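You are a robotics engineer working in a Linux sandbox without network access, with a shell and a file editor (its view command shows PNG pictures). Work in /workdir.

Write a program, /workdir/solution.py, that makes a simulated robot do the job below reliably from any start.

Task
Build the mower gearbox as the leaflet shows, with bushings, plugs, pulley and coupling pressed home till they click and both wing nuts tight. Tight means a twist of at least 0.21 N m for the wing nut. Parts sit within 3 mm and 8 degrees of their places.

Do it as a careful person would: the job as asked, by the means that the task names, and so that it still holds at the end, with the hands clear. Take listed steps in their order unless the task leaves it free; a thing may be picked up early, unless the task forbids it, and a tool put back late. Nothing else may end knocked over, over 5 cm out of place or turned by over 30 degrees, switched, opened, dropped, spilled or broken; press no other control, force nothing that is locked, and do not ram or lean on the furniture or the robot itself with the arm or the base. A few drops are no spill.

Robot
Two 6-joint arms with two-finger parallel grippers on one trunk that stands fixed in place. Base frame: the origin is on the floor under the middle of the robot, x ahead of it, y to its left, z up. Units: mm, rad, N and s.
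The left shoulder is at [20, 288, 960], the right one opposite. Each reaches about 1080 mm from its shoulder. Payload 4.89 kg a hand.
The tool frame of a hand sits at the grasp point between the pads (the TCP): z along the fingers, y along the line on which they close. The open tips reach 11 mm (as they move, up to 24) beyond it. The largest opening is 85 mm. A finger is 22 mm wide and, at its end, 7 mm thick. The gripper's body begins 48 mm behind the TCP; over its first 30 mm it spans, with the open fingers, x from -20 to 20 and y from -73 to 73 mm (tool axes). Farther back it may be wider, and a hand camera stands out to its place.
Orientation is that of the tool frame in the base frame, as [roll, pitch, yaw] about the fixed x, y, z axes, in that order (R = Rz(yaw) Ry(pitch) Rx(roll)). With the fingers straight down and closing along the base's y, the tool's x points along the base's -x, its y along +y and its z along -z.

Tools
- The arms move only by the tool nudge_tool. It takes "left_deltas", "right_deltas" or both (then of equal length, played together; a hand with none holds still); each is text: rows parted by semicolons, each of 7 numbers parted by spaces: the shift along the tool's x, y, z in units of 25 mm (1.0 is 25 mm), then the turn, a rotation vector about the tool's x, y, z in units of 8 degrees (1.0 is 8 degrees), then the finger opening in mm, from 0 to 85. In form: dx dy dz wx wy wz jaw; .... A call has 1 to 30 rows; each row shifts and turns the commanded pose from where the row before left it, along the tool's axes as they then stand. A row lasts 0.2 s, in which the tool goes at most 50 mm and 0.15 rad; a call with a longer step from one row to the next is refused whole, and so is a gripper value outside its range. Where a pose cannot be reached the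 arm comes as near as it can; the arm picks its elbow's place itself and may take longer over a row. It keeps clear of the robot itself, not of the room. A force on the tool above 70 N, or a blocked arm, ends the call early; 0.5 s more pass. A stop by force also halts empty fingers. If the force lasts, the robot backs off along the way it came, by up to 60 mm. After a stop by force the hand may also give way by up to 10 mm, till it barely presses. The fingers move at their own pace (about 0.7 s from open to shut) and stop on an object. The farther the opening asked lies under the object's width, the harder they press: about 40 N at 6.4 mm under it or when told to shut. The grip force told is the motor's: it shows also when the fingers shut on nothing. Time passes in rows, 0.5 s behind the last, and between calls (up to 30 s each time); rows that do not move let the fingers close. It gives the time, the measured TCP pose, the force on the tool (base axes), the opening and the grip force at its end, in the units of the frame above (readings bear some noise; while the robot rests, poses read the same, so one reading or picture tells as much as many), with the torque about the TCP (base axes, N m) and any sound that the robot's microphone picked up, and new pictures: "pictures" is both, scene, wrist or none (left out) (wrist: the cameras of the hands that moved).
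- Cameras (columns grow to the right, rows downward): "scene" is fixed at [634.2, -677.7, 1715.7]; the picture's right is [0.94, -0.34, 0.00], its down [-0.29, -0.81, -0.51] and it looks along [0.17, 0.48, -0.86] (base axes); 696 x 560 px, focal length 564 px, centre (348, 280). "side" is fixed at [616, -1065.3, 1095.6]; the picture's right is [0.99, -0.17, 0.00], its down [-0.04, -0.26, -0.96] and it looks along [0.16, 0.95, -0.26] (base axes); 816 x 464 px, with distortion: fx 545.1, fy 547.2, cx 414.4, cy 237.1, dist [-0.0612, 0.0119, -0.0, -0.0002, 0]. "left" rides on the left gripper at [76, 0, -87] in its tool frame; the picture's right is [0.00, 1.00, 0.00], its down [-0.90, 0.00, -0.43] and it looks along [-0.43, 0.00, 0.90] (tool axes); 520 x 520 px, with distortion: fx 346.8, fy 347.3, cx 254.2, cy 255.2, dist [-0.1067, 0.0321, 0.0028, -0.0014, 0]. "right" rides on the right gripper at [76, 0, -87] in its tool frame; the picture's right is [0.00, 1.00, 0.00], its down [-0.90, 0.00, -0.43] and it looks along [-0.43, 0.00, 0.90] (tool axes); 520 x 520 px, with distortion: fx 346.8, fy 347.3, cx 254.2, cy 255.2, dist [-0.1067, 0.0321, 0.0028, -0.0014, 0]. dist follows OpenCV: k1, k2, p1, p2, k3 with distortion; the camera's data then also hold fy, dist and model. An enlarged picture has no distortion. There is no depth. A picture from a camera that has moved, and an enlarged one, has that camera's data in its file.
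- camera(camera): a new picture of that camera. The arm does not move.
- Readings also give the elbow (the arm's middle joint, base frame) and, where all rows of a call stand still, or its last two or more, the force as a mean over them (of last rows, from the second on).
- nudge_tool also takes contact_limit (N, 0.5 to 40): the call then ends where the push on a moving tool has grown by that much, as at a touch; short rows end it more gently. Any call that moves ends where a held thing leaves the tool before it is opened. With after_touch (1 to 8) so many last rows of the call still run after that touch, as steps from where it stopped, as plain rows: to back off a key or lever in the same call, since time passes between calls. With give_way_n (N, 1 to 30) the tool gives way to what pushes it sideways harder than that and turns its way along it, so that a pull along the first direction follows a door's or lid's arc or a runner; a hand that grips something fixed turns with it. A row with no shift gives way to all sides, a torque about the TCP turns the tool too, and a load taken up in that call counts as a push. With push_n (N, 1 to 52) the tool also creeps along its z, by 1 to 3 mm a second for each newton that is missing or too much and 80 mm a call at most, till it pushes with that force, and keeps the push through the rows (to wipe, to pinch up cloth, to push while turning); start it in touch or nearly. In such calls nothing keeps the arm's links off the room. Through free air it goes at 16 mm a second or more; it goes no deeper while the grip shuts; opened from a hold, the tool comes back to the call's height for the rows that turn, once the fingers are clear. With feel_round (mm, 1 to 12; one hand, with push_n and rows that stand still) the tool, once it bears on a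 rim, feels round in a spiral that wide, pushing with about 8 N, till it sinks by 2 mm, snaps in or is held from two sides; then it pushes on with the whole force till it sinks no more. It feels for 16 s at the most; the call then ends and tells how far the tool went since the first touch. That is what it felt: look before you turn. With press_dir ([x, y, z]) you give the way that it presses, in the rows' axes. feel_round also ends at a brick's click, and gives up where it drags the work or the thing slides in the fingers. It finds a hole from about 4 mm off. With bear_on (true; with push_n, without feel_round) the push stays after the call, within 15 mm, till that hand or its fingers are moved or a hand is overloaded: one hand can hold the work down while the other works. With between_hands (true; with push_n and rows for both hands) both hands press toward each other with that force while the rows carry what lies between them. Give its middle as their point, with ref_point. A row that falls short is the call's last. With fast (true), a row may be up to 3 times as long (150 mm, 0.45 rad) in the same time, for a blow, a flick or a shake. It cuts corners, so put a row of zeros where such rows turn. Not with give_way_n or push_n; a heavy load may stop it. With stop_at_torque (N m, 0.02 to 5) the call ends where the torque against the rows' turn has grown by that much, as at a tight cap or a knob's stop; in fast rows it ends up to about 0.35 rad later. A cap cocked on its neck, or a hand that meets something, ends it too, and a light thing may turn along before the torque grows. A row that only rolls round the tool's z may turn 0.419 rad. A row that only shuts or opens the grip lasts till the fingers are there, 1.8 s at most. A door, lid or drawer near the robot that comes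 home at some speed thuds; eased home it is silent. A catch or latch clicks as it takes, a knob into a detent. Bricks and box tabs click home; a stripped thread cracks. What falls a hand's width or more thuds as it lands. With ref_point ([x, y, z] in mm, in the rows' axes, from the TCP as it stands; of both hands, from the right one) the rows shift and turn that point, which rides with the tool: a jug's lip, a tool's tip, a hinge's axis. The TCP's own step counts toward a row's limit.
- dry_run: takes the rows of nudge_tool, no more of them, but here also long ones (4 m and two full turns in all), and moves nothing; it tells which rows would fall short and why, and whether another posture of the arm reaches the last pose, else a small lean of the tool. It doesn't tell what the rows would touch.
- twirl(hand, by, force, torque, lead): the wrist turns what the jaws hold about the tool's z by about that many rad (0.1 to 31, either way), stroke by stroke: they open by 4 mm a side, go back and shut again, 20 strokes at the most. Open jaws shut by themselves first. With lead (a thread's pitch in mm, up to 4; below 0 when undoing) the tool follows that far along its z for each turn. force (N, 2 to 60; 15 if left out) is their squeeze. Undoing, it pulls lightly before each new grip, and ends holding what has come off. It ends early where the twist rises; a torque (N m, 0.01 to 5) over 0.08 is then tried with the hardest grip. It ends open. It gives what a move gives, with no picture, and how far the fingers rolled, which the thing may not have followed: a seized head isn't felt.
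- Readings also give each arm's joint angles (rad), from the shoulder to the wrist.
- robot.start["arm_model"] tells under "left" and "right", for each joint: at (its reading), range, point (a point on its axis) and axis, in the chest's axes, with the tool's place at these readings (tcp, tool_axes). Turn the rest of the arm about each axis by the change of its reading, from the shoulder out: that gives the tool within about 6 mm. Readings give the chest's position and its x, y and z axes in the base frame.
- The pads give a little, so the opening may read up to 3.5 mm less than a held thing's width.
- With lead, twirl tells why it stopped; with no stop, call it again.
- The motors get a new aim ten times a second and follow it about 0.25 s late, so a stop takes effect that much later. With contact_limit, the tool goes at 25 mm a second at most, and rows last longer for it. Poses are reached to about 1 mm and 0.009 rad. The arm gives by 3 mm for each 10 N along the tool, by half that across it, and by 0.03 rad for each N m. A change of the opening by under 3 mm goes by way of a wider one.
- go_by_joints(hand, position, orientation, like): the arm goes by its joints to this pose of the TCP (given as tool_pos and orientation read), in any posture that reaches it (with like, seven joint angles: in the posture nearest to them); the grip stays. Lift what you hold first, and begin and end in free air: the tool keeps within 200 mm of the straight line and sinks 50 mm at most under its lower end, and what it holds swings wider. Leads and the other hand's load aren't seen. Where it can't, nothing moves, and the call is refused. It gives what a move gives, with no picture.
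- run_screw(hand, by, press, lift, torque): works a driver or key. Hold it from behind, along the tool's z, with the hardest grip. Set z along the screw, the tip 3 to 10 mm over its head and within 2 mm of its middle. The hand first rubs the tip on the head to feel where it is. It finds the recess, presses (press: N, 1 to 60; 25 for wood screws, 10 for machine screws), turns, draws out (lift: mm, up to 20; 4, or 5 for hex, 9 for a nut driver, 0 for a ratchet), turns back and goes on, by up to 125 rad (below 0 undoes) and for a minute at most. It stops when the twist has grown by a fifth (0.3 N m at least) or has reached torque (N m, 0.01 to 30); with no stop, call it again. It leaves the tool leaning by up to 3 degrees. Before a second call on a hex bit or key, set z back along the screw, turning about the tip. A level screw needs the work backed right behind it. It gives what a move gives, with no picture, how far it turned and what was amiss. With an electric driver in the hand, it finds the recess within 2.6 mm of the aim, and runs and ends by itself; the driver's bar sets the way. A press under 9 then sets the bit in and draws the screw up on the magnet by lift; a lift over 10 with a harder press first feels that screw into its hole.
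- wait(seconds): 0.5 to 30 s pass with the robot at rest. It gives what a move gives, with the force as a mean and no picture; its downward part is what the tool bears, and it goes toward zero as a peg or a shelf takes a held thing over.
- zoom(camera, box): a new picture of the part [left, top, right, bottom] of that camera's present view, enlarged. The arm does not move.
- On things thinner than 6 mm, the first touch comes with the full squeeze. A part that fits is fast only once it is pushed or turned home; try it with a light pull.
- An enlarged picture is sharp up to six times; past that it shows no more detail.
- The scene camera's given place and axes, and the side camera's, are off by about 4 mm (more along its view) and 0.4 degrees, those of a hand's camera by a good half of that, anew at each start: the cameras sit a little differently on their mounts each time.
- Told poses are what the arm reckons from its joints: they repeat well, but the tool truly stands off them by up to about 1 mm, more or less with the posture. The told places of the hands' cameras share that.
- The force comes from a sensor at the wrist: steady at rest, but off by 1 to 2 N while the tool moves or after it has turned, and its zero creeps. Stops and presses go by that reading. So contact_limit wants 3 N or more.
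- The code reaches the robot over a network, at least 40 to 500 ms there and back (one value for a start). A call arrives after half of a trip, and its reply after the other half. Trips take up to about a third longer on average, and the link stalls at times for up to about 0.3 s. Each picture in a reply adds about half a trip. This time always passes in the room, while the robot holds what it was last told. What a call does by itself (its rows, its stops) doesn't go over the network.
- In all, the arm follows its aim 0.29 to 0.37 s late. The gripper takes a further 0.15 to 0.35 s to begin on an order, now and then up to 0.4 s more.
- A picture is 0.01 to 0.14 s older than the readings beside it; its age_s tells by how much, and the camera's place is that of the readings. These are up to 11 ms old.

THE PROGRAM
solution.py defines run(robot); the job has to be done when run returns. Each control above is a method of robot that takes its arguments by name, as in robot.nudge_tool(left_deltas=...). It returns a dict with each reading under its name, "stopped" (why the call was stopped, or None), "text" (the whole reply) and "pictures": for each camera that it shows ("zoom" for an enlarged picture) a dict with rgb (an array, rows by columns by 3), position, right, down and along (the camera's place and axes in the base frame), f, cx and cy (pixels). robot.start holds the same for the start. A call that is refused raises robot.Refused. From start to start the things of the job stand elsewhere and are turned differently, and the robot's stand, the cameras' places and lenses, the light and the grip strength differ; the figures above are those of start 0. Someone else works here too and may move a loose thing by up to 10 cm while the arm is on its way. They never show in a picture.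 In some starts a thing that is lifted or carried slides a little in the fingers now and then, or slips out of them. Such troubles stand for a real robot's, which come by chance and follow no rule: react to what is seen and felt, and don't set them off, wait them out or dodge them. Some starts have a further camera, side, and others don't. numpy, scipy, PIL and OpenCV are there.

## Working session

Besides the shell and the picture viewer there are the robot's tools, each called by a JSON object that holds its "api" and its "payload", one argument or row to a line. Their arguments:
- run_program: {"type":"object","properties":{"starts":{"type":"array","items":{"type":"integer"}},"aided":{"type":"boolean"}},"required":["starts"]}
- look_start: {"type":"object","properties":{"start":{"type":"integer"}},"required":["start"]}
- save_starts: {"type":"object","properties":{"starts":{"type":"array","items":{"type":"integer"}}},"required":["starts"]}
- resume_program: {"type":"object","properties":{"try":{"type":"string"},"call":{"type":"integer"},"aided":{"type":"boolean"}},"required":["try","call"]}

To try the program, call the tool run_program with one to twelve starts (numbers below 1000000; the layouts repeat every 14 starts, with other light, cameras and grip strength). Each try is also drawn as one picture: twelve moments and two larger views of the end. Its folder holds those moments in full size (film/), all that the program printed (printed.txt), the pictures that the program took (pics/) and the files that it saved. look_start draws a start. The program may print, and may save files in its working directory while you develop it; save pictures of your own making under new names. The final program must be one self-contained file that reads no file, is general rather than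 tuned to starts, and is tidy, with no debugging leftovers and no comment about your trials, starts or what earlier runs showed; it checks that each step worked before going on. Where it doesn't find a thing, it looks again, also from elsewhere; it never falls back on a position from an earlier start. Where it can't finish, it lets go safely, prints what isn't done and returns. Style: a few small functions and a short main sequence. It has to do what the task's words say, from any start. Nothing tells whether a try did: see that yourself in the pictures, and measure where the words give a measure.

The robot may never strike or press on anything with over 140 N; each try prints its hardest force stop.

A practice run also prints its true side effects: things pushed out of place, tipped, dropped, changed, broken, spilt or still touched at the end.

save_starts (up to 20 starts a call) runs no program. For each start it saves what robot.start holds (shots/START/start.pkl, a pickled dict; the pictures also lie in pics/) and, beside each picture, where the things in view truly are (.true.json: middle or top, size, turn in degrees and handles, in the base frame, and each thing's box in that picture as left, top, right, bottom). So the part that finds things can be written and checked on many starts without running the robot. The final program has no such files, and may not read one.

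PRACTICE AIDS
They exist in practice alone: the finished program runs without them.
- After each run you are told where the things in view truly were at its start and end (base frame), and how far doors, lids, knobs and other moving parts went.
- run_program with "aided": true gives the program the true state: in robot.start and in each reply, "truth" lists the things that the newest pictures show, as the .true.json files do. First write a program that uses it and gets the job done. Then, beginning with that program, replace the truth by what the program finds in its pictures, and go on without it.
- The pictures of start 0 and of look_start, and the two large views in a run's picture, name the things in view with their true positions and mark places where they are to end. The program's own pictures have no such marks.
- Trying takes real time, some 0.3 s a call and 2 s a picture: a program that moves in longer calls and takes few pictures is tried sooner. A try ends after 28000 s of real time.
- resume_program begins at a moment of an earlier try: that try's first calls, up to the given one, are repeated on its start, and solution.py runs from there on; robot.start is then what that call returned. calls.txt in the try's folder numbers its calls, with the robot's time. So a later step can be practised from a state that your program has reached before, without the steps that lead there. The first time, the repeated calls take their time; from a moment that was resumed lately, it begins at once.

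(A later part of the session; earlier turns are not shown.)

{"api": "run_program", "payload": {
  "starts": [500,501,502,503,504,505,506,507,508,509,510,511],
  "aided": false
}}

```text
start 500: the program ran to its end; ended at 3796 s after 976 calls; force stops 0; side effects: gear output on the floor; gear spacer on the floor; picture: runs/036_start500/film.png
truly, at the start (base frame, mm): pinion shaft middle [1087.0, -415.0, 782.0], turned 2.0 degrees; output gear shaft middle [831.0, -373.0, 782.0], turned -20.0 degrees; axle pin middle [969.0, -277.0, 779.0], turned -83.0 degrees; double gear middle [725.0, -160.0, 750.0], turned 142.0 degrees; spacer ring middle [961.0, -39.0, 745.0], turned -37.0 degrees; axle pin middle [974.0, -321.0, 779.0], turned -83.0 degrees; double gear middle [960.0, -422.0, 750.0], turned 158.0 degrees; spacer ring middle [629.0, -35.0, 745.0], turned 125.0 degrees; fiber gasket middle [933.0, 213.0, 755.0], turned -83.0 degrees; gearbox cover middle [757.0, 284.0, 764.0], turned 76.0 degrees; flanged bushing middle [828.0, -289.0, 750.0], turned 91.0 degrees; flanged bushing middle [870.0, -217.0, 750.0], turned -140.0 degrees; flanged bushing middle [718.0, 104.0, 750.0], turned 99.0 degrees; flanged bushing middle [665.0, -272.0, 750.0], turned 77.0 degrees; wing nut middle [678.0, -58.0, 749.0], turned 178.0 degrees; grease plug middle [765.0, 121.0, 747.0], turned 132.0 degrees
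truly, at the end (base frame, mm): pinion shaft middle [830.0, 10.0, 798.0], turned 3.0 degrees; output gear shaft middle [550.0, 160.0, 24.0], turned -115.0 degrees; axle pin middle [830.0, -30.0, 789.0], turned -83.0 degrees; double gear middle [728.0, -163.0, 750.0], turned 142.0 degrees; spacer ring middle [830.0, -71.0, 783.0], turned -52.0 degrees; axle pin middle [830.0, -71.0, 789.0], turned -83.0 degrees; double gear middle [830.0, -30.0, 788.0], turned 71.0 degrees; spacer ring middle [-690.0, 816.0, 9.0], turned -77.0 degrees; fiber gasket middle [933.0, 213.0, 755.0], turned -83.0 degrees; gearbox cover middle [757.0, 284.0, 764.0], turned 76.0 degrees; flanged bushing middle [830.0, -71.0, 767.0], turned 88.0 degrees; flanged bushing middle [830.0, -30.0, 767.0], turned -90.0 degrees; flanged bushing middle [830.0, 10.0, 767.0], turned 93.0 degrees; flanged bushing middle [830.0, -111.0, 767.0], turned 79.0 degrees; wing nut middle [678.0, -58.0, 749.0], turned 178.0 degrees; grease plug middle [765.0, 121.0, 747.0], turned 132.0 degrees
Trying again: the right arm was stopped on its way.
Trying again: the right arm was stopped on its way.
Stopped: no gear was found. Not done: gear, spacer, output, gasket, cover, nut, nut, plug, plug, pulley, coupling.
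END 3782.8 None 9 {'snap': 5, 'pop': 1}

start 501: the program ran to its end; ended at 1426 s after 865 calls; force stops 0; side effects: none; picture: runs/036_start501/film.png
truly, at the start (base frame, mm): pinion shaft middle [716.0, -386.0, 782.0], turned -101.0 degrees; output gear shaft middle [970.0, -283.0, 782.0], turned -86.0 degrees; axle pin middle [926.0, -428.0, 779.0], turned -89.0 degrees; double gear middle [949.0, -71.0, 750.0], turned 135.0 degrees; spacer ring middle [634.0, -403.0, 745.0], turned -41.0 degrees; axle pin middle [927.0, -472.0, 779.0], turned -89.0 degrees; double gear middle [804.0, -468.0, 750.0], turned 180.0 degrees; spacer ring middle [667.0, -535.0, 745.0], turned -161.0 degrees; fiber gasket middle [937.0, 207.0, 755.0], turned -98.0 degrees; gearbox cover middle [759.0, 255.0, 764.0], turned -88.0 degrees; flanged bushing middle [687.0, 0.0, 750.0], turned 169.0 degrees; flanged bushing middle [748.0, -252.0, 750.0], turned 57.0 degrees; flanged bushing middle [946.0, 17.0, 750.0], turned -66.0 degrees; flanged bushing middle [954.0, -157.0, 750.0], turned 172.0 degrees; wing nut middle [719.0, -308.0, 749.0], turned -157.0 degrees; grease plug middle [657.0, 155.0, 747.0], turned -105.0 degrees
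truly, at the end (base frame, mm): pinion shaft middle [830.0, 11.0, 798.0], turned -101.0 degrees; output gear shaft middle [830.0, -111.0, 798.0], turned -91.0 degrees; axle pin middle [830.0, -30.0, 789.0], turned -87.0 degrees; double gear middle [830.0, -29.0, 788.0], turned 24.0 degrees; spacer ring middle [830.0, -70.0, 783.0], turned -11.0 degrees; axle pin middle [830.0, -70.0, 789.0], turned -89.0 degrees; double gear middle [830.0, -71.0, 799.0], turned -177.0 degrees; spacer ring middle [830.0, -30.0, 804.0], turned -162.0 degrees; fiber gasket middle [830.0, -49.0, 781.0], turned -90.0 degrees; gearbox cover middle [830.0, -50.0, 805.0], turned 90.0 degrees; flanged bushing middle [830.0, -30.0, 767.0], turned 173.0 degrees; flanged bushing middle [830.0, -111.0, 767.0], turned 54.0 degrees; flanged bushing middle [830.0, 11.0, 767.0], turned -57.0 degrees; flanged bushing middle [830.0, -70.0, 767.0], turned 165.0 degrees; wing nut middle [870.0, -50.0, 825.0], turned 162.0 degrees; grease plug middle [830.0, -71.0, 831.0], turned -105.0 degrees
END 1418.2 None 20 {'snap': 10, 'pop': 2}

start 502: the program ran to its end; ended at 1304 s after 693 calls; force stops 0; side effects: none; picture: runs/036_start502/film.png
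truly, at the start (base frame, mm): pinion shaft middle [657.0, -15.0, 782.0], turned -54.0 degrees; output gear shaft middle [692.0, -218.0, 782.0], turned 65.0 degrees; axle pin middle [944.0, -351.0, 779.0], turned -89.0 degrees; double gear middle [820.0, -220.0, 750.0], turned -89.0 degrees; spacer ring middle [723.0, -405.0, 745.0], turned 133.0 degrees; axle pin middle [945.0, -395.0, 779.0], turned -89.0 degrees; double gear middle [754.0, -573.0, 750.0], turned -140.0 degrees; spacer ring middle [849.0, -277.0, 745.0], turned -48.0 degrees; fiber gasket middle [924.0, 232.0, 755.0], turned -93.0 degrees; gearbox cover middle [745.0, 191.0, 764.0], turned -85.0 degrees; flanged bushing middle [640.0, 130.0, 750.0], turned 42.0 degrees; flanged bushing middle [648.0, 201.0, 750.0], turned 73.0 degrees; flanged bushing middle [940.0, 6.0, 750.0], turned 11.0 degrees; flanged bushing middle [833.0, -447.0, 750.0], turned 160.0 degrees; wing nut middle [748.0, -119.0, 749.0], turned 94.0 degrees; grease plug middle [942.0, 85.0, 747.0], turned -112.0 degrees
truly, at the end (base frame, mm): pinion shaft middle [830.0, 10.0, 798.0], turned -55.0 degrees; output gear shaft middle [830.0, -111.0, 798.0], turned 67.0 degrees; axle pin middle [830.0, -30.0, 789.0], turned -87.0 degrees; double gear middle [830.0, -30.0, 788.0], turned 177.0 degrees; spacer ring middle [830.0, -30.0, 804.0], turned 134.0 degrees; axle pin middle [830.0, -71.0, 789.0], turned -87.0 degrees; double gear middle [830.0, -71.0, 799.0], turned -141.0 degrees; spacer ring middle [830.0, -70.0, 783.0], turned -12.0 degrees; fiber gasket middle [830.0, -50.0, 781.0], turned -89.0 degrees; gearbox cover middle [830.0, -51.0, 805.0], turned 90.0 degrees; flanged bushing middle [830.0, -30.0, 767.0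], turned 39.0 degrees; flanged bushing middle [830.0, -71.0, 767.0], turned 71.0 degrees; flanged bushing middle [830.0, 10.0, 767.0], turned 7.0 degrees; flanged bushing middle [830.0, -111.0, 767.0], turned 167.0 degrees; wing nut middle [790.0, -50.0, 825.0], turned 48.0 degrees; grease plug middle [830.0, -71.0, 831.0], turned -112.0 degrees
END 1295.8 None 20 {'snap': 8, 'pop': 0}

start 503: the program ran to its end; ended at 1802 s after 827 calls; force stops 0; side effects: none; picture: runs/036_start503/film.png
truly, at the start (base frame, mm): pinion shaft middle [907.0, -562.0, 782.0], turned 70.0 degrees; output gear shaft middle [963.0, -59.0, 782.0], turned -91.0 degrees; axle pin middle [910.0, -424.0, 779.0], turned -87.0 degrees; double gear middle [780.0, -332.0, 750.0], turned -135.0 degrees; spacer ring middle [763.0, -421.0, 745.0], turned 22.0 degrees; axle pin middle [912.0, -468.0, 779.0], turned -87.0 degrees; double gear middle [816.0, -483.0, 750.0], turned 82.0 degrees; spacer ring middle [964.0, -236.0, 745.0], turned 140.0 degrees; fiber gasket middle [948.0, 203.0, 755.0], turned -65.0 degrees; gearbox cover middle [725.0, 231.0, 764.0], turned 1.0 degrees; flanged bushing middle [713.0, -233.0, 750.0], turned -37.0 degrees; flanged bushing middle [712.0, -33.0, 750.0], turned 146.0 degrees; flanged bushing middle [714.0, -173.0, 750.0], turned -179.0 degrees; flanged bushing middle [746.0, 112.0, 750.0], turned -77.0 degrees; wing nut middle [633.0, -207.0, 749.0], turned 81.0 degrees; grease plug middle [804.0, 83.0, 747.0], turned 155.0 degrees
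truly, at the end (base frame, mm): pinion shaft middle [830.0, -39.0, 798.0], turned 70.0 degrees; output gear shaft middle [830.0, -161.0, 798.0], turned -81.0 degrees; axle pin middle [830.0, -80.0, 789.0], turned -85.0 degrees; double gear middle [830.0, -80.0, 788.0], turned 139.0 degrees; spacer ring middle [830.0, -80.0, 804.0], turned 21.0 degrees; axle pin middle [830.0, -120.0, 789.0], turned -81.0 degrees; double gear middle [829.0, -120.0, 799.0], turned 77.0 degrees; spacer ring middle [830.0, -120.0, 783.0], turned 130.0 degrees; fiber gasket middle [830.0, -100.0, 781.0], turned -91.0 degrees; gearbox cover middle [830.0, -100.0, 805.0], turned 90.0 degrees; flanged bushing middle [830.0, -120.0, 767.0], turned -40.0 degrees; flanged bushing middle [830.0, -39.0, 767.0], turned 143.0 degrees; flanged bushing middle [830.0, -80.0, 767.0], turned -178.0 degrees; flanged bushing middle [830.0, -161.0, 767.0], turned -73.0 degrees; wing nut middle [790.0, -100.0, 825.0], turned 37.0 degrees; grease plug middle [830.0, -79.0, 831.0], turned 155.0 degrees
END 1794.6 None 20 {'snap': 9, 'pop': 1}

start 504: the program ran to its end; ended at 1318 s after 715 calls; force stops 0; side effects: none; picture: runs/036_start504/film.png
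truly, at the start (base frame, mm): pinion shaft middle [965.0, -25.0, 782.0], turned -145.0 degrees; output gear shaft middle [958.0, -370.0, 782.0], turned 139.0 degrees; axle pin middle [915.0, -431.0, 779.0], turned -90.0 degrees; double gear middle [779.0, -401.0, 750.0], turned 22.0 degrees; spacer ring middle [639.0, -19.0, 745.0], turned -112.0 degrees; axle pin middle [915.0, -475.0, 779.0], turned -90.0 degrees; double gear middle [800.0, -530.0, 750.0], turned 114.0 degrees; spacer ring middle [736.0, -462.0, 745.0], turned -97.0 degrees; fiber gasket middle [918.0, 145.0, 755.0], turned -100.0 degrees; gearbox cover middle [715.0, 213.0, 764.0], turned -154.0 degrees; flanged bushing middle [716.0, -61.0, 750.0], turned 95.0 degrees; flanged bushing middle [683.0, -218.0, 750.0], turned -75.0 degrees; flanged bushing middle [804.0, -283.0, 750.0], turned -81.0 degrees; flanged bushing middle [720.0, 7.0, 750.0], turned 40.0 degrees; wing nut middle [1021.0, -456.0, 749.0], turned 49.0 degrees; grease plug middle [656.0, -66.0, 747.0], turned -103.0 degrees
truly, at the end (base frame, mm): pinion shaft middle [830.0, -40.0, 798.0], turned -145.0 degrees; output gear shaft middle [830.0, -161.0, 798.0], turned 143.0 degrees; axle pin middle [830.0, -80.0, 789.0], turned -88.0 degrees; double gear middle [830.0, -80.0, 788.0], turned -21.0 degrees; spacer ring middle [830.0, -120.0, 782.0], turned -71.0 degrees; axle pin middle [830.0, -120.0, 789.0], turned -90.0 degrees; double gear middle [830.0, -121.0, 798.0], turned 122.0 degrees; spacer ring middle [830.0, -80.0, 804.0], turned -97.0 degrees; fiber gasket middle [830.0, -101.0, 781.0], turned -90.0 degrees; gearbox cover middle [830.0, -101.0, 805.0], turned -90.0 degrees; flanged bushing middle [830.0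, -40.0, 767.0], turned 98.0 degrees; flanged bushing middle [830.0, -161.0, 767.0], turned -74.0 degrees; flanged bushing middle [830.0, -121.0, 767.0], turned -73.0 degrees; flanged bushing middle [830.0, -80.0, 767.0], turned 48.0 degrees; wing nut middle [870.0, -100.0, 825.0], turned 6.0 degrees; grease plug middle [830.0, -81.0, 831.0], turned -102.0 degrees
END 1310.5 None 20 {'snap': 8, 'pop': 0}

start 505: the program ran to its end; ended at 1366 s after 692 calls; force stops 0; side effects: none; picture: runs/036_start505/film.png
truly, at the start (base frame, mm): pinion shaft middle [994.0, -160.0, 782.0], turned -55.0 degrees; output gear shaft middle [834.0, -430.0, 782.0], turned 11.0 degrees; axle pin middle [966.0, -374.0, 779.0], turned -93.0 degrees; double gear middle [941.0, 46.0, 750.0], turned 153.0 degrees; spacer ring middle [803.0, -323.0, 745.0], turned -144.0 degrees; axle pin middle [964.0, -418.0, 779.0], turned -93.0 degrees; double gear middle [727.0, -437.0, 750.0], turned -38.0 degrees; spacer ring middle [989.0, -103.0, 745.0], turned 171.0 degrees; fiber gasket middle [930.0, 205.0, 755.0], turned -88.0 degrees; gearbox cover middle [774.0, 359.0, 764.0], turned -92.0 degrees; flanged bushing middle [832.0, 128.0, 750.0], turned -101.0 degrees; flanged bushing middle [728.0, -86.0, 750.0], turned -10.0 degrees; flanged bushing middle [639.0, -241.0, 750.0], turned -58.0 degrees; flanged bushing middle [750.0, -213.0, 750.0], turned -159.0 degrees; wing nut middle [649.0, -52.0, 749.0], turned 114.0 degrees; grease plug middle [725.0, 68.0, 747.0], turned -71.0 degrees
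truly, at the end (base frame, mm): pinion shaft middle [830.0, 11.0, 798.0], turned -58.0 degrees; output gear shaft middle [830.0, -111.0, 798.0], turned 8.0 degrees; axle pin middle [830.0, -30.0, 789.0], turned -92.0 degrees; double gear middle [830.0, -30.0, 788.0], turned -127.0 degrees; spacer ring middle [830.0, -30.0, 804.0], turned -138.0 degrees; axle pin middle [830.0, -70.0, 789.0], turned -92.0 degrees; double gear middle [830.0, -70.0, 799.0], turned -12.0 degrees; spacer ring middle [830.0, -71.0, 783.0], turned 163.0 degrees; fiber gasket middle [830.0, -50.0, 781.0], turned -90.0 degrees; gearbox cover middle [830.0, -49.0, 805.0], turned -90.0 degrees; flanged bushing middle [830.0, 11.0, 767.0], turned -108.0 degrees; flanged bushing middle [830.0, -30.0, 767.0], turned -17.0 degrees; flanged bushing middle [830.0, -111.0, 767.0], turned -58.0 degrees; flanged bushing middle [830.0, -70.0, 767.0], turned -165.0 degrees; wing nut middle [790.0, -50.0, 825.0], turned 80.0 degrees; grease plug middle [830.0, -29.0, 831.0], turned -71.0 degrees
END 1357.1 None 20 {'snap': 8, 'pop': 0}

start 506: the program ran to its end; ended at 1377 s after 701 calls; force stops 0; side effects: none; picture: runs/036_start506/film.png
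truly, at the start (base frame, mm): pinion shaft middle [909.0, -286.0, 782.0], turned 136.0 degrees; output gear shaft middle [748.0, -180.0, 782.0], turned -65.0 degrees; axle pin middle [965.0, -481.0, 779.0], turned -90.0 degrees; double gear middle [765.0, -413.0, 750.0], turned -110.0 degrees; spacer ring middle [693.0, -511.0, 745.0], turned -129.0 degrees; axle pin middle [965.0, -525.0, 779.0], turned -90.0 degrees; double gear middle [779.0, -645.0, 750.0], turned -97.0 degrees; spacer ring middle [785.0, -71.0, 745.0], turned 78.0 degrees; fiber gasket middle [1009.0, 154.0, 755.0], turned -107.0 degrees; gearbox cover middle [826.0, 134.0, 764.0], turned -88.0 degrees; flanged bushing middle [991.0, -178.0, 750.0], turned -54.0 degrees; flanged bushing middle [714.0, -61.0, 750.0], turned 108.0 degrees; flanged bushing middle [836.0, -460.0, 750.0], turned 95.0 degrees; flanged bushing middle [698.0, -282.0, 750.0], turned 107.0 degrees; wing nut middle [838.0, -352.0, 749.0], turned 75.0 degrees; grease plug middle [987.0, -46.0, 747.0], turned 4.0 degrees
truly, at the end (base frame, mm): pinion shaft middle [880.0, -89.0, 798.0], turned 135.0 degrees; output gear shaft middle [880.0, -211.0, 798.0], turned -72.0 degrees; axle pin middle [880.0, -130.0, 789.0], turned -88.0 degrees; double gear middle [880.0, -130.0, 788.0], turned 154.0 degrees; spacer ring middle [880.0, -130.0, 804.0], turned -129.0 degrees; axle pin middle [880.0, -170.0, 789.0], turned -89.0 degrees; double gear middle [880.0, -170.0, 799.0], turned -92.0 degrees; spacer ring middle [880.0, -170.0, 783.0], turned 74.0 degrees; fiber gasket middle [880.0, -150.0, 781.0], turned -90.0 degrees; gearbox cover middle [880.0, -150.0, 805.0], turned -90.0 degrees; flanged bushing middle [880.0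, -89.0, 767.0], turned -31.0 degrees; flanged bushing middle [880.0, -130.0, 767.0], turned 112.0 degrees; flanged bushing middle [880.0, -211.0, 767.0], turned 87.0 degrees; flanged bushing middle [880.0, -170.0, 767.0], turned 109.0 degrees; wing nut middle [840.0, -150.0, 825.0], turned 27.0 degrees; grease plug middle [880.0, -129.0, 831.0], turned 5.0 degrees
END 1368.8 None 20 {'snap': 8, 'pop': 0}

start 507: the program ran to its end; ended at 1432 s after 686 calls; force stops 0; side effects: none; picture: runs/036_start507/film.png
truly, at the start (base frame, mm): pinion shaft middle [673.0, -89.0, 782.0], turned 33.0 degrees; output gear shaft middle [826.0, -335.0, 782.0], turned -7.0 degrees; axle pin middle [913.0, -422.0, 779.0], turned -99.0 degrees; double gear middle [780.0, -255.0, 750.0], turned -119.0 degrees; spacer ring middle [652.0, -420.0, 745.0], turned 34.0 degrees; axle pin middle [906.0, -466.0, 779.0], turned -99.0 degrees; double gear middle [680.0, -319.0, 750.0], turned -111.0 degrees; spacer ring middle [985.0, -71.0, 745.0], turned -53.0 degrees; fiber gasket middle [913.0, 225.0, 755.0], turned -84.0 degrees; gearbox cover middle [763.0, 275.0, 764.0], turned 75.0 degrees; flanged bushing middle [699.0, -3.0, 750.0], turned -16.0 degrees; flanged bushing middle [944.0, 62.0, 750.0], turned -117.0 degrees; flanged bushing middle [707.0, 89.0, 750.0], turned 50.0 degrees; flanged bushing middle [702.0, -200.0, 750.0], turned 18.0 degrees; wing nut middle [940.0, -215.0, 749.0], turned 127.0 degrees; grease plug middle [979.0, -7.0, 747.0], turned -23.0 degrees
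truly, at the end (base frame, mm): pinion shaft middle [830.0, 10.0, 798.0], turned 33.0 degrees; output gear shaft middle [830.0, -111.0, 798.0], turned -12.0 degrees; axle pin middle [830.0, -30.0, 789.0], turned -100.0 degrees; double gear middle [830.0, -30.0, 788.0], turned 161.0 degrees; spacer ring middle [830.0, -30.0, 804.0], turned 33.0 degrees; axle pin middle [830.0, -71.0, 789.0], turned -99.0 degrees; double gear middle [830.0, -71.0, 799.0], turned -98.0 degrees; spacer ring middle [830.0, -71.0, 783.0], turned -57.0 degrees; fiber gasket middle [830.0, -50.0, 781.0], turned -90.0 degrees; gearbox cover middle [831.0, -51.0, 805.0], turned 90.0 degrees; flanged bushing middle [830.0, -30.0, 767.0], turned -16.0 degrees; flanged bushing middle [830.0, 10.0, 767.0], turned -122.0 degrees; flanged bushing middle [830.0, -111.0, 767.0], turned 42.0 degrees; flanged bushing middle [830.0, -71.0, 767.0], turned 21.0 degrees; wing nut middle [870.0, -50.0, 825.0], turned 98.0 degrees; grease plug middle [831.0, -30.0, 831.0], turned -23.0 degrees
END 1423.0 None 20 {'snap': 9, 'pop': 1}

start 508: the program ran to its end; ended at 1382 s after 695 calls; force stops 0; side effects: none; picture: runs/036_start508/film.png
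truly, at the start (base frame, mm): pinion shaft middle [822.0, -186.0, 782.0], turned 59.0 degrees; output gear shaft middle [905.0, -520.0, 782.0], turned -116.0 degrees; axle pin middle [939.0, -356.0, 779.0], turned -79.0 degrees; double gear middle [684.0, -19.0, 750.0], turned -174.0 degrees; spacer ring middle [691.0, -354.0, 745.0], turned -87.0 degrees; axle pin middle [947.0, -399.0, 779.0], turned -79.0 degrees; double gear middle [955.0, -118.0, 750.0], turned 175.0 degrees; spacer ring middle [737.0, -429.0, 745.0], turned -55.0 degrees; fiber gasket middle [1006.0, 225.0, 755.0], turned -83.0 degrees; gearbox cover middle [724.0, 291.0, 764.0], turned 150.0 degrees; flanged bushing middle [958.0, -11.0, 750.0], turned -31.0 degrees; flanged bushing middle [638.0, -107.0, 750.0], turned 115.0 degrees; flanged bushing middle [880.0, 145.0, 750.0], turned -169.0 degrees; flanged bushing middle [792.0, 119.0, 750.0], turned 127.0 degrees; wing nut middle [704.0, -101.0, 749.0], turned -5.0 degrees; grease plug middle [955.0, 61.0, 747.0], turned 107.0 degrees
truly, at the end (base frame, mm): pinion shaft middle [830.0, 10.0, 798.0], turned 59.0 degrees; output gear shaft middle [830.0, -111.0, 798.0], turned -123.0 degrees; axle pin middle [830.0, -30.0, 789.0], turned -78.0 degrees; double gear middle [830.0, -30.0, 788.0], turned 91.0 degrees; spacer ring middle [830.0, -71.0, 783.0], turned -58.0 degrees; axle pin middle [830.0, -71.0, 789.0], turned -79.0 degrees; double gear middle [830.0, -71.0, 799.0], turned 144.0 degrees; spacer ring middle [830.0, -30.0, 804.0], turned -55.0 degrees; fiber gasket middle [830.0, -50.0, 781.0], turned -89.0 degrees; gearbox cover middle [830.0, -50.0, 805.0], turned 90.0 degrees; flanged bushing middle [830.0, -30.0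, 767.0], turned -18.0 degrees; flanged bushing middle [830.0, -71.0, 767.0], turned 123.0 degrees; flanged bushing middle [830.0, -111.0, 767.0], turned -162.0 degrees; flanged bushing middle [830.0, 10.0, 767.0], turned 133.0 degrees; wing nut middle [790.0, -50.0, 825.0], turned -42.0 degrees; grease plug middle [830.0, -30.0, 831.0], turned 106.0 degrees
END 1373.7 None 20 {'snap': 8, 'pop': 0}

start 509: the program ran to its end; ended at 380 s after 119 calls; force stops 0; side effects: none; picture: runs/036_start509/film.png
truly, at the start (base frame, mm): pinion shaft middle [835.0, -225.0, 782.0], turned -46.0 degrees; output gear shaft middle [899.0, -530.0, 782.0], turned 29.0 degrees; axle pin middle [926.0, -364.0, 779.0], turned -88.0 degrees; double gear middle [710.0, -143.0, 750.0], turned 164.0 degrees; spacer ring middle [645.0, 5.0, 745.0], turned -75.0 degrees; axle pin middle [927.0, -408.0, 779.0], turned -88.0 degrees; double gear middle [703.0, -472.0, 750.0], turned 123.0 degrees; spacer ring middle [636.0, -290.0, 745.0], turned 78.0 degrees; fiber gasket middle [905.0, 220.0, 755.0], turned -84.0 degrees; gearbox cover middle [716.0, 294.0, 764.0], turned 56.0 degrees; flanged bushing middle [769.0, -206.0, 750.0], turned 168.0 degrees; flanged bushing middle [962.0, 33.0, 750.0], turned 3.0 degrees; flanged bushing middle [644.0, -62.0, 750.0], turned 41.0 degrees; flanged bushing middle [925.0, -83.0, 750.0], turned -159.0 degrees; wing nut middle [659.0, -223.0, 749.0], turned -111.0 degrees; grease plug middle [700.0, -34.0, 747.0], turned -16.0 degrees
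truly, at the end (base frame, mm): pinion shaft middle [835.0, -225.0, 782.0], turned -46.0 degrees; output gear shaft middle [899.0, -530.0, 782.0], turned 29.0 degrees; axle pin middle [926.0, -364.0, 779.0], turned -88.0 degrees; double gear middle [710.0, -143.0, 750.0], turned 164.0 degrees; spacer ring middle [645.0, 5.0, 745.0], turned -75.0 degrees; axle pin middle [927.0, -408.0, 779.0], turned -88.0 degrees; double gear middle [703.0, -472.0, 750.0], turned 123.0 degrees; spacer ring middle [636.0, -290.0, 745.0], turned 78.0 degrees; fiber gasket middle [904.0, 222.0, 755.0], turned -85.0 degrees; gearbox cover middle [716.0, 294.0, 764.0], turned 56.0 degrees; flanged bushing middle [769.0, -206.0, 750.0], turned 168.0 degrees; flanged bushing middle [932.0, 111.0, 750.0], turned 136.0 degrees; flanged bushing middle [644.0, -62.0, 750.0], turned 41.0 degrees; flanged bushing middle [830.0, 10.0, 767.0], turned -165.0 degrees; wing nut middle [659.0, -223.0, 749.0], turned -111.0 degrees; grease plug middle [700.0, -34.0, 747.0], turned -16.0 degrees
Stopped: no hand can take the bushing. Not done: bushing, bushing, bushing, pinion, pin, pin, gear, spacer, gear, spacer, output, gasket, cover, nut, nut, plug, plug, pulley, coupling.
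END 352.0 None 1 {'snap': 1, 'pop': 0}

start 510: the program ran to its end; ended at 1606 s after 720 calls; force stops 0; side effects: none; picture: runs/036_start510/film.png
truly, at the start (base frame, mm): pinion shaft middle [704.0, -305.0, 782.0], turned -179.0 degrees; output gear shaft middle [933.0, -241.0, 782.0], turned 161.0 degrees; axle pin middle [951.0, -406.0, 779.0], turned -85.0 degrees; double gear middle [680.0, 10.0, 750.0], turned -7.0 degrees; spacer ring middle [821.0, -194.0, 745.0], turned 166.0 degrees; axle pin middle [955.0, -450.0, 779.0], turned -85.0 degrees; double gear middle [811.0, -253.0, 750.0], turned -85.0 degrees; spacer ring middle [731.0, -233.0, 745.0], turned -69.0 degrees; fiber gasket middle [914.0, 240.0, 755.0], turned -91.0 degrees; gearbox cover middle [771.0, 240.0, 764.0], turned -87.0 degrees; flanged bushing middle [679.0, -171.0, 750.0], turned -60.0 degrees; flanged bushing middle [936.0, 95.0, 750.0], turned -117.0 degrees; flanged bushing middle [938.0, 46.0, 750.0], turned 138.0 degrees; flanged bushing middle [948.0, -57.0, 750.0], turned -116.0 degrees; wing nut middle [645.0, -229.0, 749.0], turned -85.0 degrees; grease plug middle [635.0, -53.0, 747.0], turned 149.0 degrees
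truly, at the end (base frame, mm): pinion shaft middle [830.0, 10.0, 798.0], turned -179.0 degrees; output gear shaft middle [830.0, -111.0, 798.0], turned 89.0 degrees; axle pin middle [830.0, -30.0, 789.0], turned -81.0 degrees; double gear middle [830.0, -30.0, 788.0], turned -91.0 degrees; spacer ring middle [830.0, -71.0, 783.0], turned -165.0 degrees; axle pin middle [830.0, -71.0, 789.0], turned -85.0 degrees; double gear middle [830.0, -71.0, 799.0], turned -89.0 degrees; spacer ring middle [830.0, -30.0, 804.0], turned -71.0 degrees; fiber gasket middle [830.0, -50.0, 781.0], turned -90.0 degrees; gearbox cover middle [830.0, -50.0, 805.0], turned 90.0 degrees; flanged bushing middle [830.0, -71.0, 767.0], turned -60.0 degrees; flanged bushing middle [830.0, -111.0, 767.0], turned -115.0 degrees; flanged bushing middle [830.0, 10.0, 767.0], turned 133.0 degrees; flanged bushing middle [830.0, -30.0, 767.0], turned -98.0 degrees; wing nut middle [870.0, -50.0, 825.0], turned -128.0 degrees; grease plug middle [830.0, -30.0, 831.0], turned 150.0 degrees
END 1596.3 None 20 {'snap': 8, 'pop': 0}

start 511: the program ran to its end; ended at 1535 s after 690 calls; force stops 0; side effects: none; picture: runs/036_start511/film.png
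truly, at the start (base frame, mm): pinion shaft middle [667.0, -228.0, 782.0], turned -143.0 degrees; output gear shaft middle [955.0, -531.0, 782.0], turned -16.0 degrees; axle pin middle [982.0, -375.0, 779.0], turned -109.0 degrees; double gear middle [938.0, -54.0, 750.0], turned 106.0 degrees; spacer ring middle [943.0, 93.0, 745.0], turned -35.0 degrees; axle pin middle [968.0, -417.0, 779.0], turned -109.0 degrees; double gear middle [848.0, -508.0, 750.0], turned 32.0 degrees; spacer ring middle [945.0, -131.0, 745.0], turned -71.0 degrees; fiber gasket middle [925.0, 238.0, 755.0], turned -97.0 degrees; gearbox cover middle [771.0, 272.0, 764.0], turned -84.0 degrees; flanged bushing middle [662.0, 197.0, 750.0], turned 7.0 degrees; flanged bushing middle [679.0, -88.0, 750.0], turned 84.0 degrees; flanged bushing middle [665.0, 91.0, 750.0], turned 134.0 degrees; flanged bushing middle [930.0, -175.0, 750.0], turned 58.0 degrees; wing nut middle [724.0, -317.0, 749.0], turned 6.0 degrees; grease plug middle [684.0, -6.0, 747.0], turned 45.0 degrees
truly, at the end (base frame, mm): pinion shaft middle [830.0, 11.0, 798.0], turned -143.0 degrees; output gear shaft middle [830.0, -111.0, 798.0], turned -10.0 degrees; axle pin middle [830.0, -30.0, 789.0], turned -106.0 degrees; double gear middle [830.0, -30.0, 788.0], turned 14.0 degrees; spacer ring middle [830.0, -30.0, 804.0], turned -41.0 degrees; axle pin middle [830.0, -70.0, 789.0], turned -108.0 degrees; double gear middle [830.0, -70.0, 799.0], turned 45.0 degrees; spacer ring middle [830.0, -70.0, 783.0], turned -36.0 degrees; fiber gasket middle [830.0, -50.0, 781.0], turned -90.0 degrees; gearbox cover middle [830.0, -50.0, 805.0], turned 90.0 degrees; flanged bushing middle [830.0, -111.0, 767.0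], turned 13.0 degrees; flanged bushing middle [830.0, 11.0, 767.0], turned 79.0 degrees; flanged bushing middle [830.0, -70.0, 767.0], turned 136.0 degrees; flanged bushing middle [830.0, -30.0, 767.0], turned 57.0 degrees; wing nut middle [790.0, -50.0, 825.0], turned -42.0 degrees; grease plug middle [830.0, -70.0, 831.0], turned 45.0 degrees
END 1525.1 None 20 {'snap': 8, 'pop': 0}
```

```bash
cd /workdir/runs; grep -vE "align frame|held steady" 036_start500/log.txt | cut -c1-190 | sed -n '8,140p'
```

```text
  87 mount right [-1.0 1.1 0.7] [0.1 0.3 0.1] [-0.0 -0.0 0.0] 6 
 158 big gasket(930.7 216.0 753.9 y-82 t0 s0.72) 
 162 big cover(754.5 286.5 739.9 y76 t0 s0.59) 
 207 mount left [-1.3 1.5 0.6] [0.1 -0.1 0.1] [0.5 -0.5 -0.7] 8 
 246 search bushing None 
 271 examined [860.0 -360.0 740.0] bushing(948.2 -437.1 754.8 y-18 t89 s0.12) (0.09 0.15186004 0.00) v39
 298 examined [860.0 -360.0 740.0] bushing(964.6 -422.8 748.1 y23 t78 s0.12) (0.07 0.16550882 0.00) v42
 324 examined [1030.0 -360.0 740.0] bushing(973.7 -424.8 746.1 y66 t88 s0.01) (0.07 0.16109203 0.11) v45
 350 examined [690.0 -360.0 740.0] bushing(664.7 -271.8 739.0 y-0 t2 s0.41) (0.35 0.46316993 0.00) v48
 374 checked bushing(664.7 -271.6 740.0 y16 t0 s0.67) v51
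 374 search gear None 
 394 examined [860.0 -360.0 740.0] gear(831.2 -372.0 791.5 y160 t179 s0.49) (0.50 0.48923507 0.00) v54
 422 checked gear(831.4 -372.0 792.5 y178 t180 s0.63) v57
 447 examined [860.0 -360.0 740.0] gear(960.4 -422.2 738.6 y-23 t2 s0.26) (0.22 0.28939864 0.00) v60
 474 examined [1030.0 -360.0 740.0] gear(959.8 -422.0 739.0 y-22 t1 s0.35) (0.29 0.40881816 0.00) v63
 502 checked gear(959.9 -421.4 740.1 y-22 t0 s0.53) v66
 502 search output None 
 530 examined [860.0 -360.0 740.0] output(830.8 -371.9 739.2 y-3 t0 s-0.01) (0.50 0.090955794 0.31) v69
 563 examined [860.0 -360.0 740.0] output(966.8 -399.5 745.3 y98 t62 s0.05) (0.13 0.028606916 0.03) v72
 598 examined [1030.0 -360.0 740.0] output(1034.2 -367.2 868.4 y6 t156 s0.13) (0.14 0.12533267 0.00) v75
 629 examined [690.0 -360.0 740.0] output(638.7 -451.9 765.3 y40 t85 s0.21) (0.22 0.1971498 0.00) v78
 662 examined [860.0 -570.0 740.0] output(894.3 -614.3 778.7 y2 t103 s0.17) (0.21 0.12324399 0.00) v81
 699 examined [860.0 -150.0 740.0] output(1053.8 -71.1 790.4 y-1 t122 s0.11) (0.23 0.0 0.00) v84
 733 examined [690.0 -570.0 740.0] output(768.0 -684.1 773.7 y2 t102 s0.16) (0.18 0.13622175 0.00) v87
 765 examined [1030.0 -570.0 740.0] output(904.8 -668.3 752.0 y28 t64 s0.20) (0.23 0.16047765 0.00) v90
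 801 examined [690.0 -150.0 740.0] output(800.3 -55.0 792.7 y3 t127 s0.05) (0.20 0.013795815 0.06) v93
 846 examined [1030.0 -150.0 740.0] output(1152.6 -190.6 816.6 y-29 t65 s0.20) (0.19 0.21745886 0.00) v96
 896 examined [860.0 60.0 740.0] output(1056.7 147.2 791.4 y-6 t125 s0.10) (0.19 0.008906118 0.00) v99
 945 examined [1030.0 60.0 740.0] output(984.4 165.2 744.7 y-1 t58 s0.11) (0.26 0.04310906 0.04) v102
 976 examined [690.0 60.0 740.0] output(554.9 127.0 766.4 y166 t95 s0.18) (0.32 0.082997836 0.02) v105
1009 examined [860.0 270.0 740.0] output(976.4 185.5 823.7 y157 t115 s0.17) (0.25 0.07909125 0.00) v108
1042 examined [690.0 270.0 740.0] output(638.4 263.1 753.5 y-48 t85 s0.17) (0.30 0.19160695 0.08) v111
1074 examined [1030.0 270.0 740.0] output(1125.0 268.8 797.7 y6 t36 s0.17) (0.21 0.122649424 0.00) v114
1202 survey base(830.0 -49.8 739.7 y-90 t0 s0.54) rack(960.5 -232.3 739.9 y-83 t0 s0.52) leaflet(1037.8 31.0 740.3 y-0 t0 s0.55) stand(930.7 216.0 739.9 y-82 t0 s1.00) pin(966.1 -277.9 745.9
1202 STEP bushing 
1202 search bushing None 
1228 examined [860.0 -360.0 740.0] bushing(867.7 -234.9 756.9 y-0 t9 s0.20) (0.20 0.20352091 0.00) v132
1254 examined [860.0 -360.0 740.0] bushing(867.5 -234.8 756.9 y1 t9 s0.21) (0.20 0.20923425 0.00) v135
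1278 examined [1030.0 -360.0 740.0] bushing(982.8 -281.2 768.8 y-158 t119 s-0.17) (0.11 0.1638303 0.30) v138
1304 examined [690.0 -360.0 740.0] bushing(574.5 -455.2 750.2 y-114 t96 s0.08) (0.14 0.10879827 0.05) v141
1327 examined [860.0 -570.0 740.0] bushing(897.1 -653.8 757.2 y-158 t119 s0.15) (0.15 0.18268181 0.02) v144
1353 examined [860.0 -150.0 740.0] bushing(870.2 -217.1 738.3 y-0 t1 s0.66) (0.64 0.67408395 0.00) v147
1379 checked bushing(870.2 -216.6 740.0 y2 t0 s0.78) v150
1379 plan bushing(717.3 104.7 740.0 y-1 t0 s0.66) right [-75.0 -0.0] [-75.0 0.0] (23.96 6.50 9) seat 
1390 close bushing(717.7 104.6 739.9 y2 t0 s0.60) [0.4 -0.1 -0.1] v153
1390 plan bushing(717.7 104.6 739.9 y2 t0 s0.60) right [-75.0 -0.0] [-75.0 0.0] (23.99 6.50 9) seat 
1397 picked 23.6 (23.99 23.99) [-0.3 -0.4 0.6] 
1410 sunk 9.0 [-0.1 -0.1 0.2] 
1413 inspect bushing(829.9 10.8 757.3 y5 t0 s0.83) [-0.2 -0.1 1.3] v157
    heard: snap
1421 pressed bushing 10 [0.3 -0.2 0.0] [-0.2 -0.4 1.4] 1 
1424 inspect bushing(830.2 10.9 755.8 y5 t0 s0.69) [0.3 0.0 -0.2] v158
1424 STEP bushing 
1424 plan bushing(870.2 -216.6 740.0 y2 t0 s0.78) right [-75.0 -0.0] [-15.0 0.1] (23.98 6.50 9) seat 
1429 close bushing(870.5 -217.0 740.0 y2 t0 s0.78) [0.3 -0.4 -0.1] v159
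1429 plan bushing(870.2 -216.6 740.0 y2 t0 s0.78) right [-75.0 -0.0] [-15.0 0.1] (23.98 6.50 9) seat 
1436 picked 23.6 (23.98 23.98) [0.6 0.7 0.1] 
1450 sunk 9.0 [0.1 0.0 -0.3] 
1453 inspect bushing(830.0 -29.7 757.3 y62 t0 s0.82) [-0.0 -0.2 1.3] v163
    heard: snap
1460 pressed bushing 10 [0.5 0.5 0.4] [-0.7 0.0 1.5] 2 
1464 inspect bushing(830.1 -29.6 756.3 y62 t0 s0.80) [0.1 0.1 0.3] v164
1464 STEP bushing 
1464 plan bushing(828.1 -289.3 740.0 y12 t0 s0.50) right [-15.0 -0.0] [-15.0 0.0] (23.99 6.50 9) seat 
1469 close bushing(828.2 -288.6 739.9 y11 t0 s0.76) [0.2 0.7 -0.1] v165
1469 plan bushing(828.2 -288.6 739.9 y11 t0 s0.76) right [-15.0 -0.0] [-15.0 0.0] (23.99 6.50 9) seat 
1477 picked 23.2 (23.99 23.99) [-0.2 0.2 0.2] 
1491 sunk 9.1 [-0.1 0.2 -0.6] 
1494 inspect bushing(830.0 -70.1 757.2 y9 t0 s0.85) [0.0 -0.0 1.2] v169
    heard: snap
1502 pressed bushing 10 [0.1 0.2 0.5] [1.0 -0.2 1.4] 3 
1505 inspect bushing(830.0 -70.1 756.0 y9 t0 s0.85) [0.0 -0.0 0.0] v170
1505 STEP bushing 
1505 plan bushing(664.7 -271.6 740.0 y16 t0 s0.67) right [-15.0 -0.0] [-15.0 0.2] (23.96 6.50 9) seat 
1510 close bushing(664.8 -271.6 740.0 y17 t0 s0.74) [0.1 -0.0 -0.0] v171
1510 plan bushing(664.8 -271.6 740.0 y17 t0 s0.74) right [-15.0 -0.0] [-15.0 0.2] (23.97 6.50 9) seat 
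1518 picked 23.6 (23.97 23.97) [-0.3 -0.2 -0.0] 
1531 sunk 15.8 [0.0 -0.5 -0.5] 
1533 sunk 9.4 [-0.4 -0.1 -0.2] 
1537 inspect bushing(830.0 -110.3 757.8 y18 t0 s0.78) [0.1 0.3 1.8] v175
    heard: snap
1544 pressed bushing 10 [0.5 -0.0 0.2] [0.0 -0.4 1.3] 4 
1548 inspect bushing(830.0 -110.5 755.8 y18 t0 s0.81) [-0.0 -0.2 -0.2] v176
1548 STEP pinion 
1548 search pinion None 
1565 examined [860.0 -360.0 740.0] pinion(738.7 -393.0 740.5 y26 t1 s-0.00) (0.05 0.024623046 0.04) v177
1591 examined [860.0 -360.0 740.0] pinion(1001.4 -332.7 788.4 y159 t114 s0.03) (0.10 0.06674803 0.05) v180
1616 examined [1030.0 -360.0 740.0] pinion(1086.2 -414.2 738.7 y2 t1 s0.42) (0.42 0.42722908 0.00) v183
1641 checked pinion(1086.6 -414.4 740.0 y2 t0 s0.60) v186
1641 stock pinion(1086.6 -414.4 740.0 y2 t0 s0.60) 
1641 plan pinion(1086.6 -414.4 740.0 y2 t0 s0.60) right [0.0 30.0] [0.0 30.3] (9.98 6.50 -1) seat 
1651 close pinion(1086.3 -414.4 740.0 y2 t0 s0.57) [-0.3 0.1 -0.0] v189
1651 plan pinion(1086.6 -414.4 740.0 y2 t0 s0.60) right [0.0 30.0] [0.0 30.3] (9.98 6.50 -1) seat 
1659 picked 10.1 (9.97 9.98) [0.9 -0.3 0.1] 
1676 sunk 18.7 [-1.6 -0.5 -0.2] 
1678 sunk 0.3 [0.6 -0.3 3.7] 
1682 inspect pinion(830.1 10.8 756.0 y2 t0 s0.59) [0.0 -0.1 0.0] v193
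1684 inspect pinion(830.1 10.8 755.9 y2 t0 s0.60) [0.0 0.0 -0.1] v194
1684 STEP pin 
1684 plan pin(966.1 -277.9 745.9 y-83 t0 s1.00) right [0.0 5.0] [0.0 5.0] (9.98 6.50 1.11) seat 
1690 close pin(968.8 -276.4 745.9 y-84 t0 s0.61) [2.7 1.6 -0.0] v195
1690 plan pin(968.8 -276.4 745.9 y-84 t0 s0.61) right [0.0 5.0] [0.0 5.0] (9.98 6.50 1.11) seat 
1698 picked 10.1 (9.98 9.98) [-0.0 -0.2 0.0] 
1713 sunk 1.1 [0.1 0.4 -0.4] 
1717 inspect pin(830.0 -29.6 756.4 y-91 t0 s0.72) [0.0 0.0 0.4] v199
1719 inspect pin(830.0 -29.5 756.4 y-91 t0 s0.72) [0.0 0.1 0.4] v200
1719 STEP pin 
1719 plan pin(971.5 -321.6 745.9 y-83 t0 s1.00) right [0.0 5.0] [0.0 5.0] (9.98 6.50 -1) seat 
1725 close pin(974.3 -320.3 745.9 y-83 t0 s0.68) [2.8 1.3 -0.0] v201
1725 plan pin(974.3 -320.3 745.9 y-83 t0 s0.68) right [0.0 5.0] [0.0 5.0] (9.98 6.50 -1) seat 
1732 picked 10.1 (9.98 9.98) [-0.1 -0.1 0.5] 
1740 SLID steady 0.65 [0.0 0.0 -0.1] tilt 0.3 slid 0.70 [0.6 0.0 -0.9] tilt 0.5 v203
1748 sunk -0.7 [0.8 -0.3 -0.6] 
1751 inspect pin(830.0 -70.0 756.4 y-82 t0 s0.74) [0.0 0.1 0.4] v205
1754 inspect pin(830.0 -69.9 756.0 y-83 t0 s0.64) [0.0 0.2 -0.0] v206
1754 STEP gear 
1754 plan gear(831.4 -372.0 792.5 y178 t180 s0.63) right [0.0 60.0] [-30.0 -59.8] (54.37 6.50 13.38) [685.0 -139.8 740.0] 
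1762 close gear(832.2 -372.0 792.8 y-147 t180 s0.51) [0.8 -0.0 0.3] v207
1762 plan gear(831.4 -372.0 792.5 y178 t180 s0.63) right [0.0 60.0] [-30.0 -59.8] (54.37 6.50 13.38) [685.0 -139.8 740.0] 
1771 picked 54.4 (54.34 54.37) [0.1 -0.0 0.2] 
1779 set down gear(692.8 -143.5 776.9 y-87 t62 s1.00) 
1781 plan gear(692.8 -143.5 763.9 y-87 t62 s1.00) right [-29.9 50.0] [90.0 -12.1] (54.31 6.50 0) seat 
1787 close gear(688.6 -137.4 764.1 y-88 t62 s0.09) [-4.2 6.2 0.1] v209
1787 search gear [684.8 -138.8 768.8] 
1804 examined [684.8 -138.8 740.0] gear(668.1 -122.8 767.0 y130 t118 s0.39) (0.35 0.42130056 0.00) v210
1839 checked gear(659.8 -119.7 764.1 y-75 t62 s0.49) v213
1839 stock gear(659.8 -119.7 764.1 y-75 t62 s0.49) 
1839 plan gear(659.8 -119.7 764.1 y-75 t62 s0.49) right [-22.1 -50.0] [-90.0 12.1] (54.62 6.50 0) seat 
1860 close gear(660.0 -119.7 763.8 y-75 t62 s0.31) [0.2 0.1 -0.2] v216
1860 plan gear(659.8 -119.7 764.1 y-75 t62 s0.49) right [-22.1 -50.0] [-90.0 12.1] (54.62 6.50 0) seat 
1870 picked 54.4 (54.62 54.62) [-0.7 -0.2 -0.2] 
    heard: pop
1876 again the right arm was stopped on its way 
```

```bash
cd /workdir/runs; tail -12 036_start509/log.txt | cut -c1-190; grep survey 036_start509/log.txt; for s in 501 504 508; do echo == $s; grep stroke 036_start$s/log.txt | sed -n '1,2p;11,15p;24,40p' | cut -c1-100; done
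```

```text
 267 STEP bushing 
 267 plan bushing(962.0 33.7 740.0 y1 t0 s0.74) left [0.0 20.0] [15.0 20.0] (23.97 6.50 9) seat 
 284 close bushing(962.5 33.6 740.0 y3 t0 s0.74) [0.5 -0.1 -0.0] v41
 284 plan bushing(962.5 33.6 740.0 y3 t0 s0.74) left [0.0 20.0] [15.0 20.0] (23.99 6.50 9) seat 
 291 picked 23.7 (23.99 23.99) [-0.4 0.3 -0.4] 
   stop: stopped in row 11 (left hand): the held thing left the tool; the commanded pose is now the measured one [849.03 -18.39 837.79] w 0.0
 294 LOST bushing(853.2 -17.7 800.9 y16 t0 s1.00) 
 297 search bushing [853.2 -17.6 811.4] 
 328 examined [853.2 -17.6 740.0] bushing(925.5 104.2 748.0 y52 t80 s0.52) (0.58 0.4897431 0.01) v42
 352 checked bushing(925.7 103.4 749.0 y50 t81 s0.80) v45
 352 stock bushing(925.7 103.4 749.0 y50 t81 s0.80) 
 352 END {'heard': 1, 'snap': 1} cpu 76 rss 399 
 215 survey base(829.9 -49.5 740.1 y-90 t0 s0.72) rack(924.2 -315.5 740.0 y-89 t0 s0.68) leaflet(1012.7 21.2 740.1 y1 t0 s0.50) stand(907.5 219.9 739.9 y-84 t0 s1.00) pin(925.3 -361.5 746.0 y-89 t0 s1.00) pin(926.4 -405.5 746.0 y-89 t0 s1.00) gasket(907.5 219.9 753.9 y-84 t0 s0.71) cover(716.3 294.9 739.7 y56 t0 s0.66) pulley(744.1 -296.9 740.0 y1 t0 s0.87) gear(709.6 -141.9 740.0 y-16 t0 s0.59) gear(702.5 -471.5 740.0 y-57 t0 s0.58) bushing(925.0 -82.0 740.0 y-2 t0 s0.78) bushing(962.0 33.7 740.0 y1 t0 s0.74) plug(683.1 93.0 740.0 y11 t0 s0.74) bushing(768.0 -205.1 740.0 y1 t0 s0.74) plug(700.4 -32.8 740.0 y10 t0 s0.72) bushing(644.1 -61.2 740.0 y1 t0 s0.72) output(899.4 -528.5 740.0 y-7 t0 s0.66) spacer(636.1 -289.1 740.0 y1 t0 s0.63) spacer(644.3 6.0 740.0 y1 t0 s0.63) nut(850.9 -444.3 740.0 y-47 t0 s0.61) coupling(1030.2 -325.6 740.0 y-14 t0 s0.61) pinion(833.9 -224.5 740.0 y-16 t0 s0.59) nut(658.6 -222.2 740.0 y69 t0 s0.58) cpu 44 
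== 501
 707 stroke 196.9 grown 0.25 twist 0.04 [0.1 -0.2 0.1] 849.3 849.3 
 730 stroke 181.2 grown 0.16 twist 0.03 [-0.2 -0.1 -0.2] 848.5 848.5 
 933 stroke 187.5 grown 0.28 twist 0.04 [0.1 0.2 -0.1] 844.4 844.4 
 959 stroke 192.4 grown 0.30 twist 0.07 [-0.6 0.1 0.7] 844.2 844.3 
 978 stroke 44.6 grown 0.46 twist 0.44 [-1.1 -0.3 0.6] 843.6 843.7 
1018 stroke 149.2 grown 0.17 twist 0.02 [-0.7 0.0 3.3] 848.1 845.9 
1042 stroke 200.4 grown 0.26 twist 0.04 [-0.4 0.1 -0.1] 848.0 848.0 
1224 stroke 160.8 grown 0.21 twist 0.04 [-1.1 0.3 3.1] 842.8 840.7 
1250 stroke 199.2 grown 0.23 twist 0.05 [-0.3 0.0 0.1] 842.7 842.7 
1270 stroke 66.8 grown 0.46 twist 0.37 [-0.4 0.2 0.1] 843.0 843.0 
== 504
 780 stroke 179.8 grown 0.04 twist 0.03 [2.3 1.8 3.3] 848.7 848.7 
 794 stroke 180.0 grown 0.02 twist 0.03 [-3.9 0.3 4.0] 848.5 848.5 
 922 stroke 179.6 grown 0.07 twist 0.04 [1.9 2.4 3.2] 843.9 843.9 
 936 stroke 179.6 grown 0.08 twist 0.06 [-2.8 1.5 3.7] 843.4 843.4 
 957 stroke 65.2 grown 0.46 twist 0.46 [0.1 0.6 -0.1] 843.1 843.1 
 998 stroke 179.9 grown 0.05 twist 0.03 [-0.7 -0.9 4.1] 848.2 846.3 
1012 stroke 179.7 grown 0.02 twist 0.04 [-0.1 0.0 4.1] 847.6 845.2 
1139 stroke 179.4 grown 0.01 twist 0.02 [-0.4 -0.5 2.8] 843.2 841.2 
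1153 stroke 180.0 grown 0.16 twist 0.14 [-4.0 -0.1 4.4] 842.3 842.3 
1171 stroke 64.8 grown 0.46 twist 0.46 [1.0 0.3 0.1] 841.9 841.9 
== 508
 764 stroke 179.7 grown 0.22 twist 0.03 [-0.6 -1.3 3.8] 847.1 845.0 
 779 stroke 179.8 grown 0.12 twist 0.05 [-0.6 0.2 3.4] 846.6 844.5 
 914 stroke 179.7 grown 0.11 twist 0.04 [-0.8 0.2 3.8] 842.5 840.6 
 929 stroke 180.2 grown 0.14 twist 0.04 [4.5 2.1 3.7] 842.7 842.7 
 950 stroke 70.1 grown 0.45 twist 0.46 [1.6 -1.2 0.0] 841.8 841.8 
1003 stroke 161.4 grown 0.23 twist 0.04 [-0.9 0.3 3.7] 848.6 846.7 
1019 stroke 179.7 grown 0.12 twist 0.04 [-1.6 -3.1 4.1] 848.9 848.9 
1162 stroke 179.7 grown 0.14 twist 0.03 [-0.1 3.1 0.9] 843.5 842.6 
1177 stroke 180.1 grown 0.10 twist 0.03 [-1.6 -4.0 2.8] 842.8 842.8 
1198 stroke 82.0 grown 0.49 twist 0.44 [-0.4 0.5 0.8] 843.4 843.3 
```

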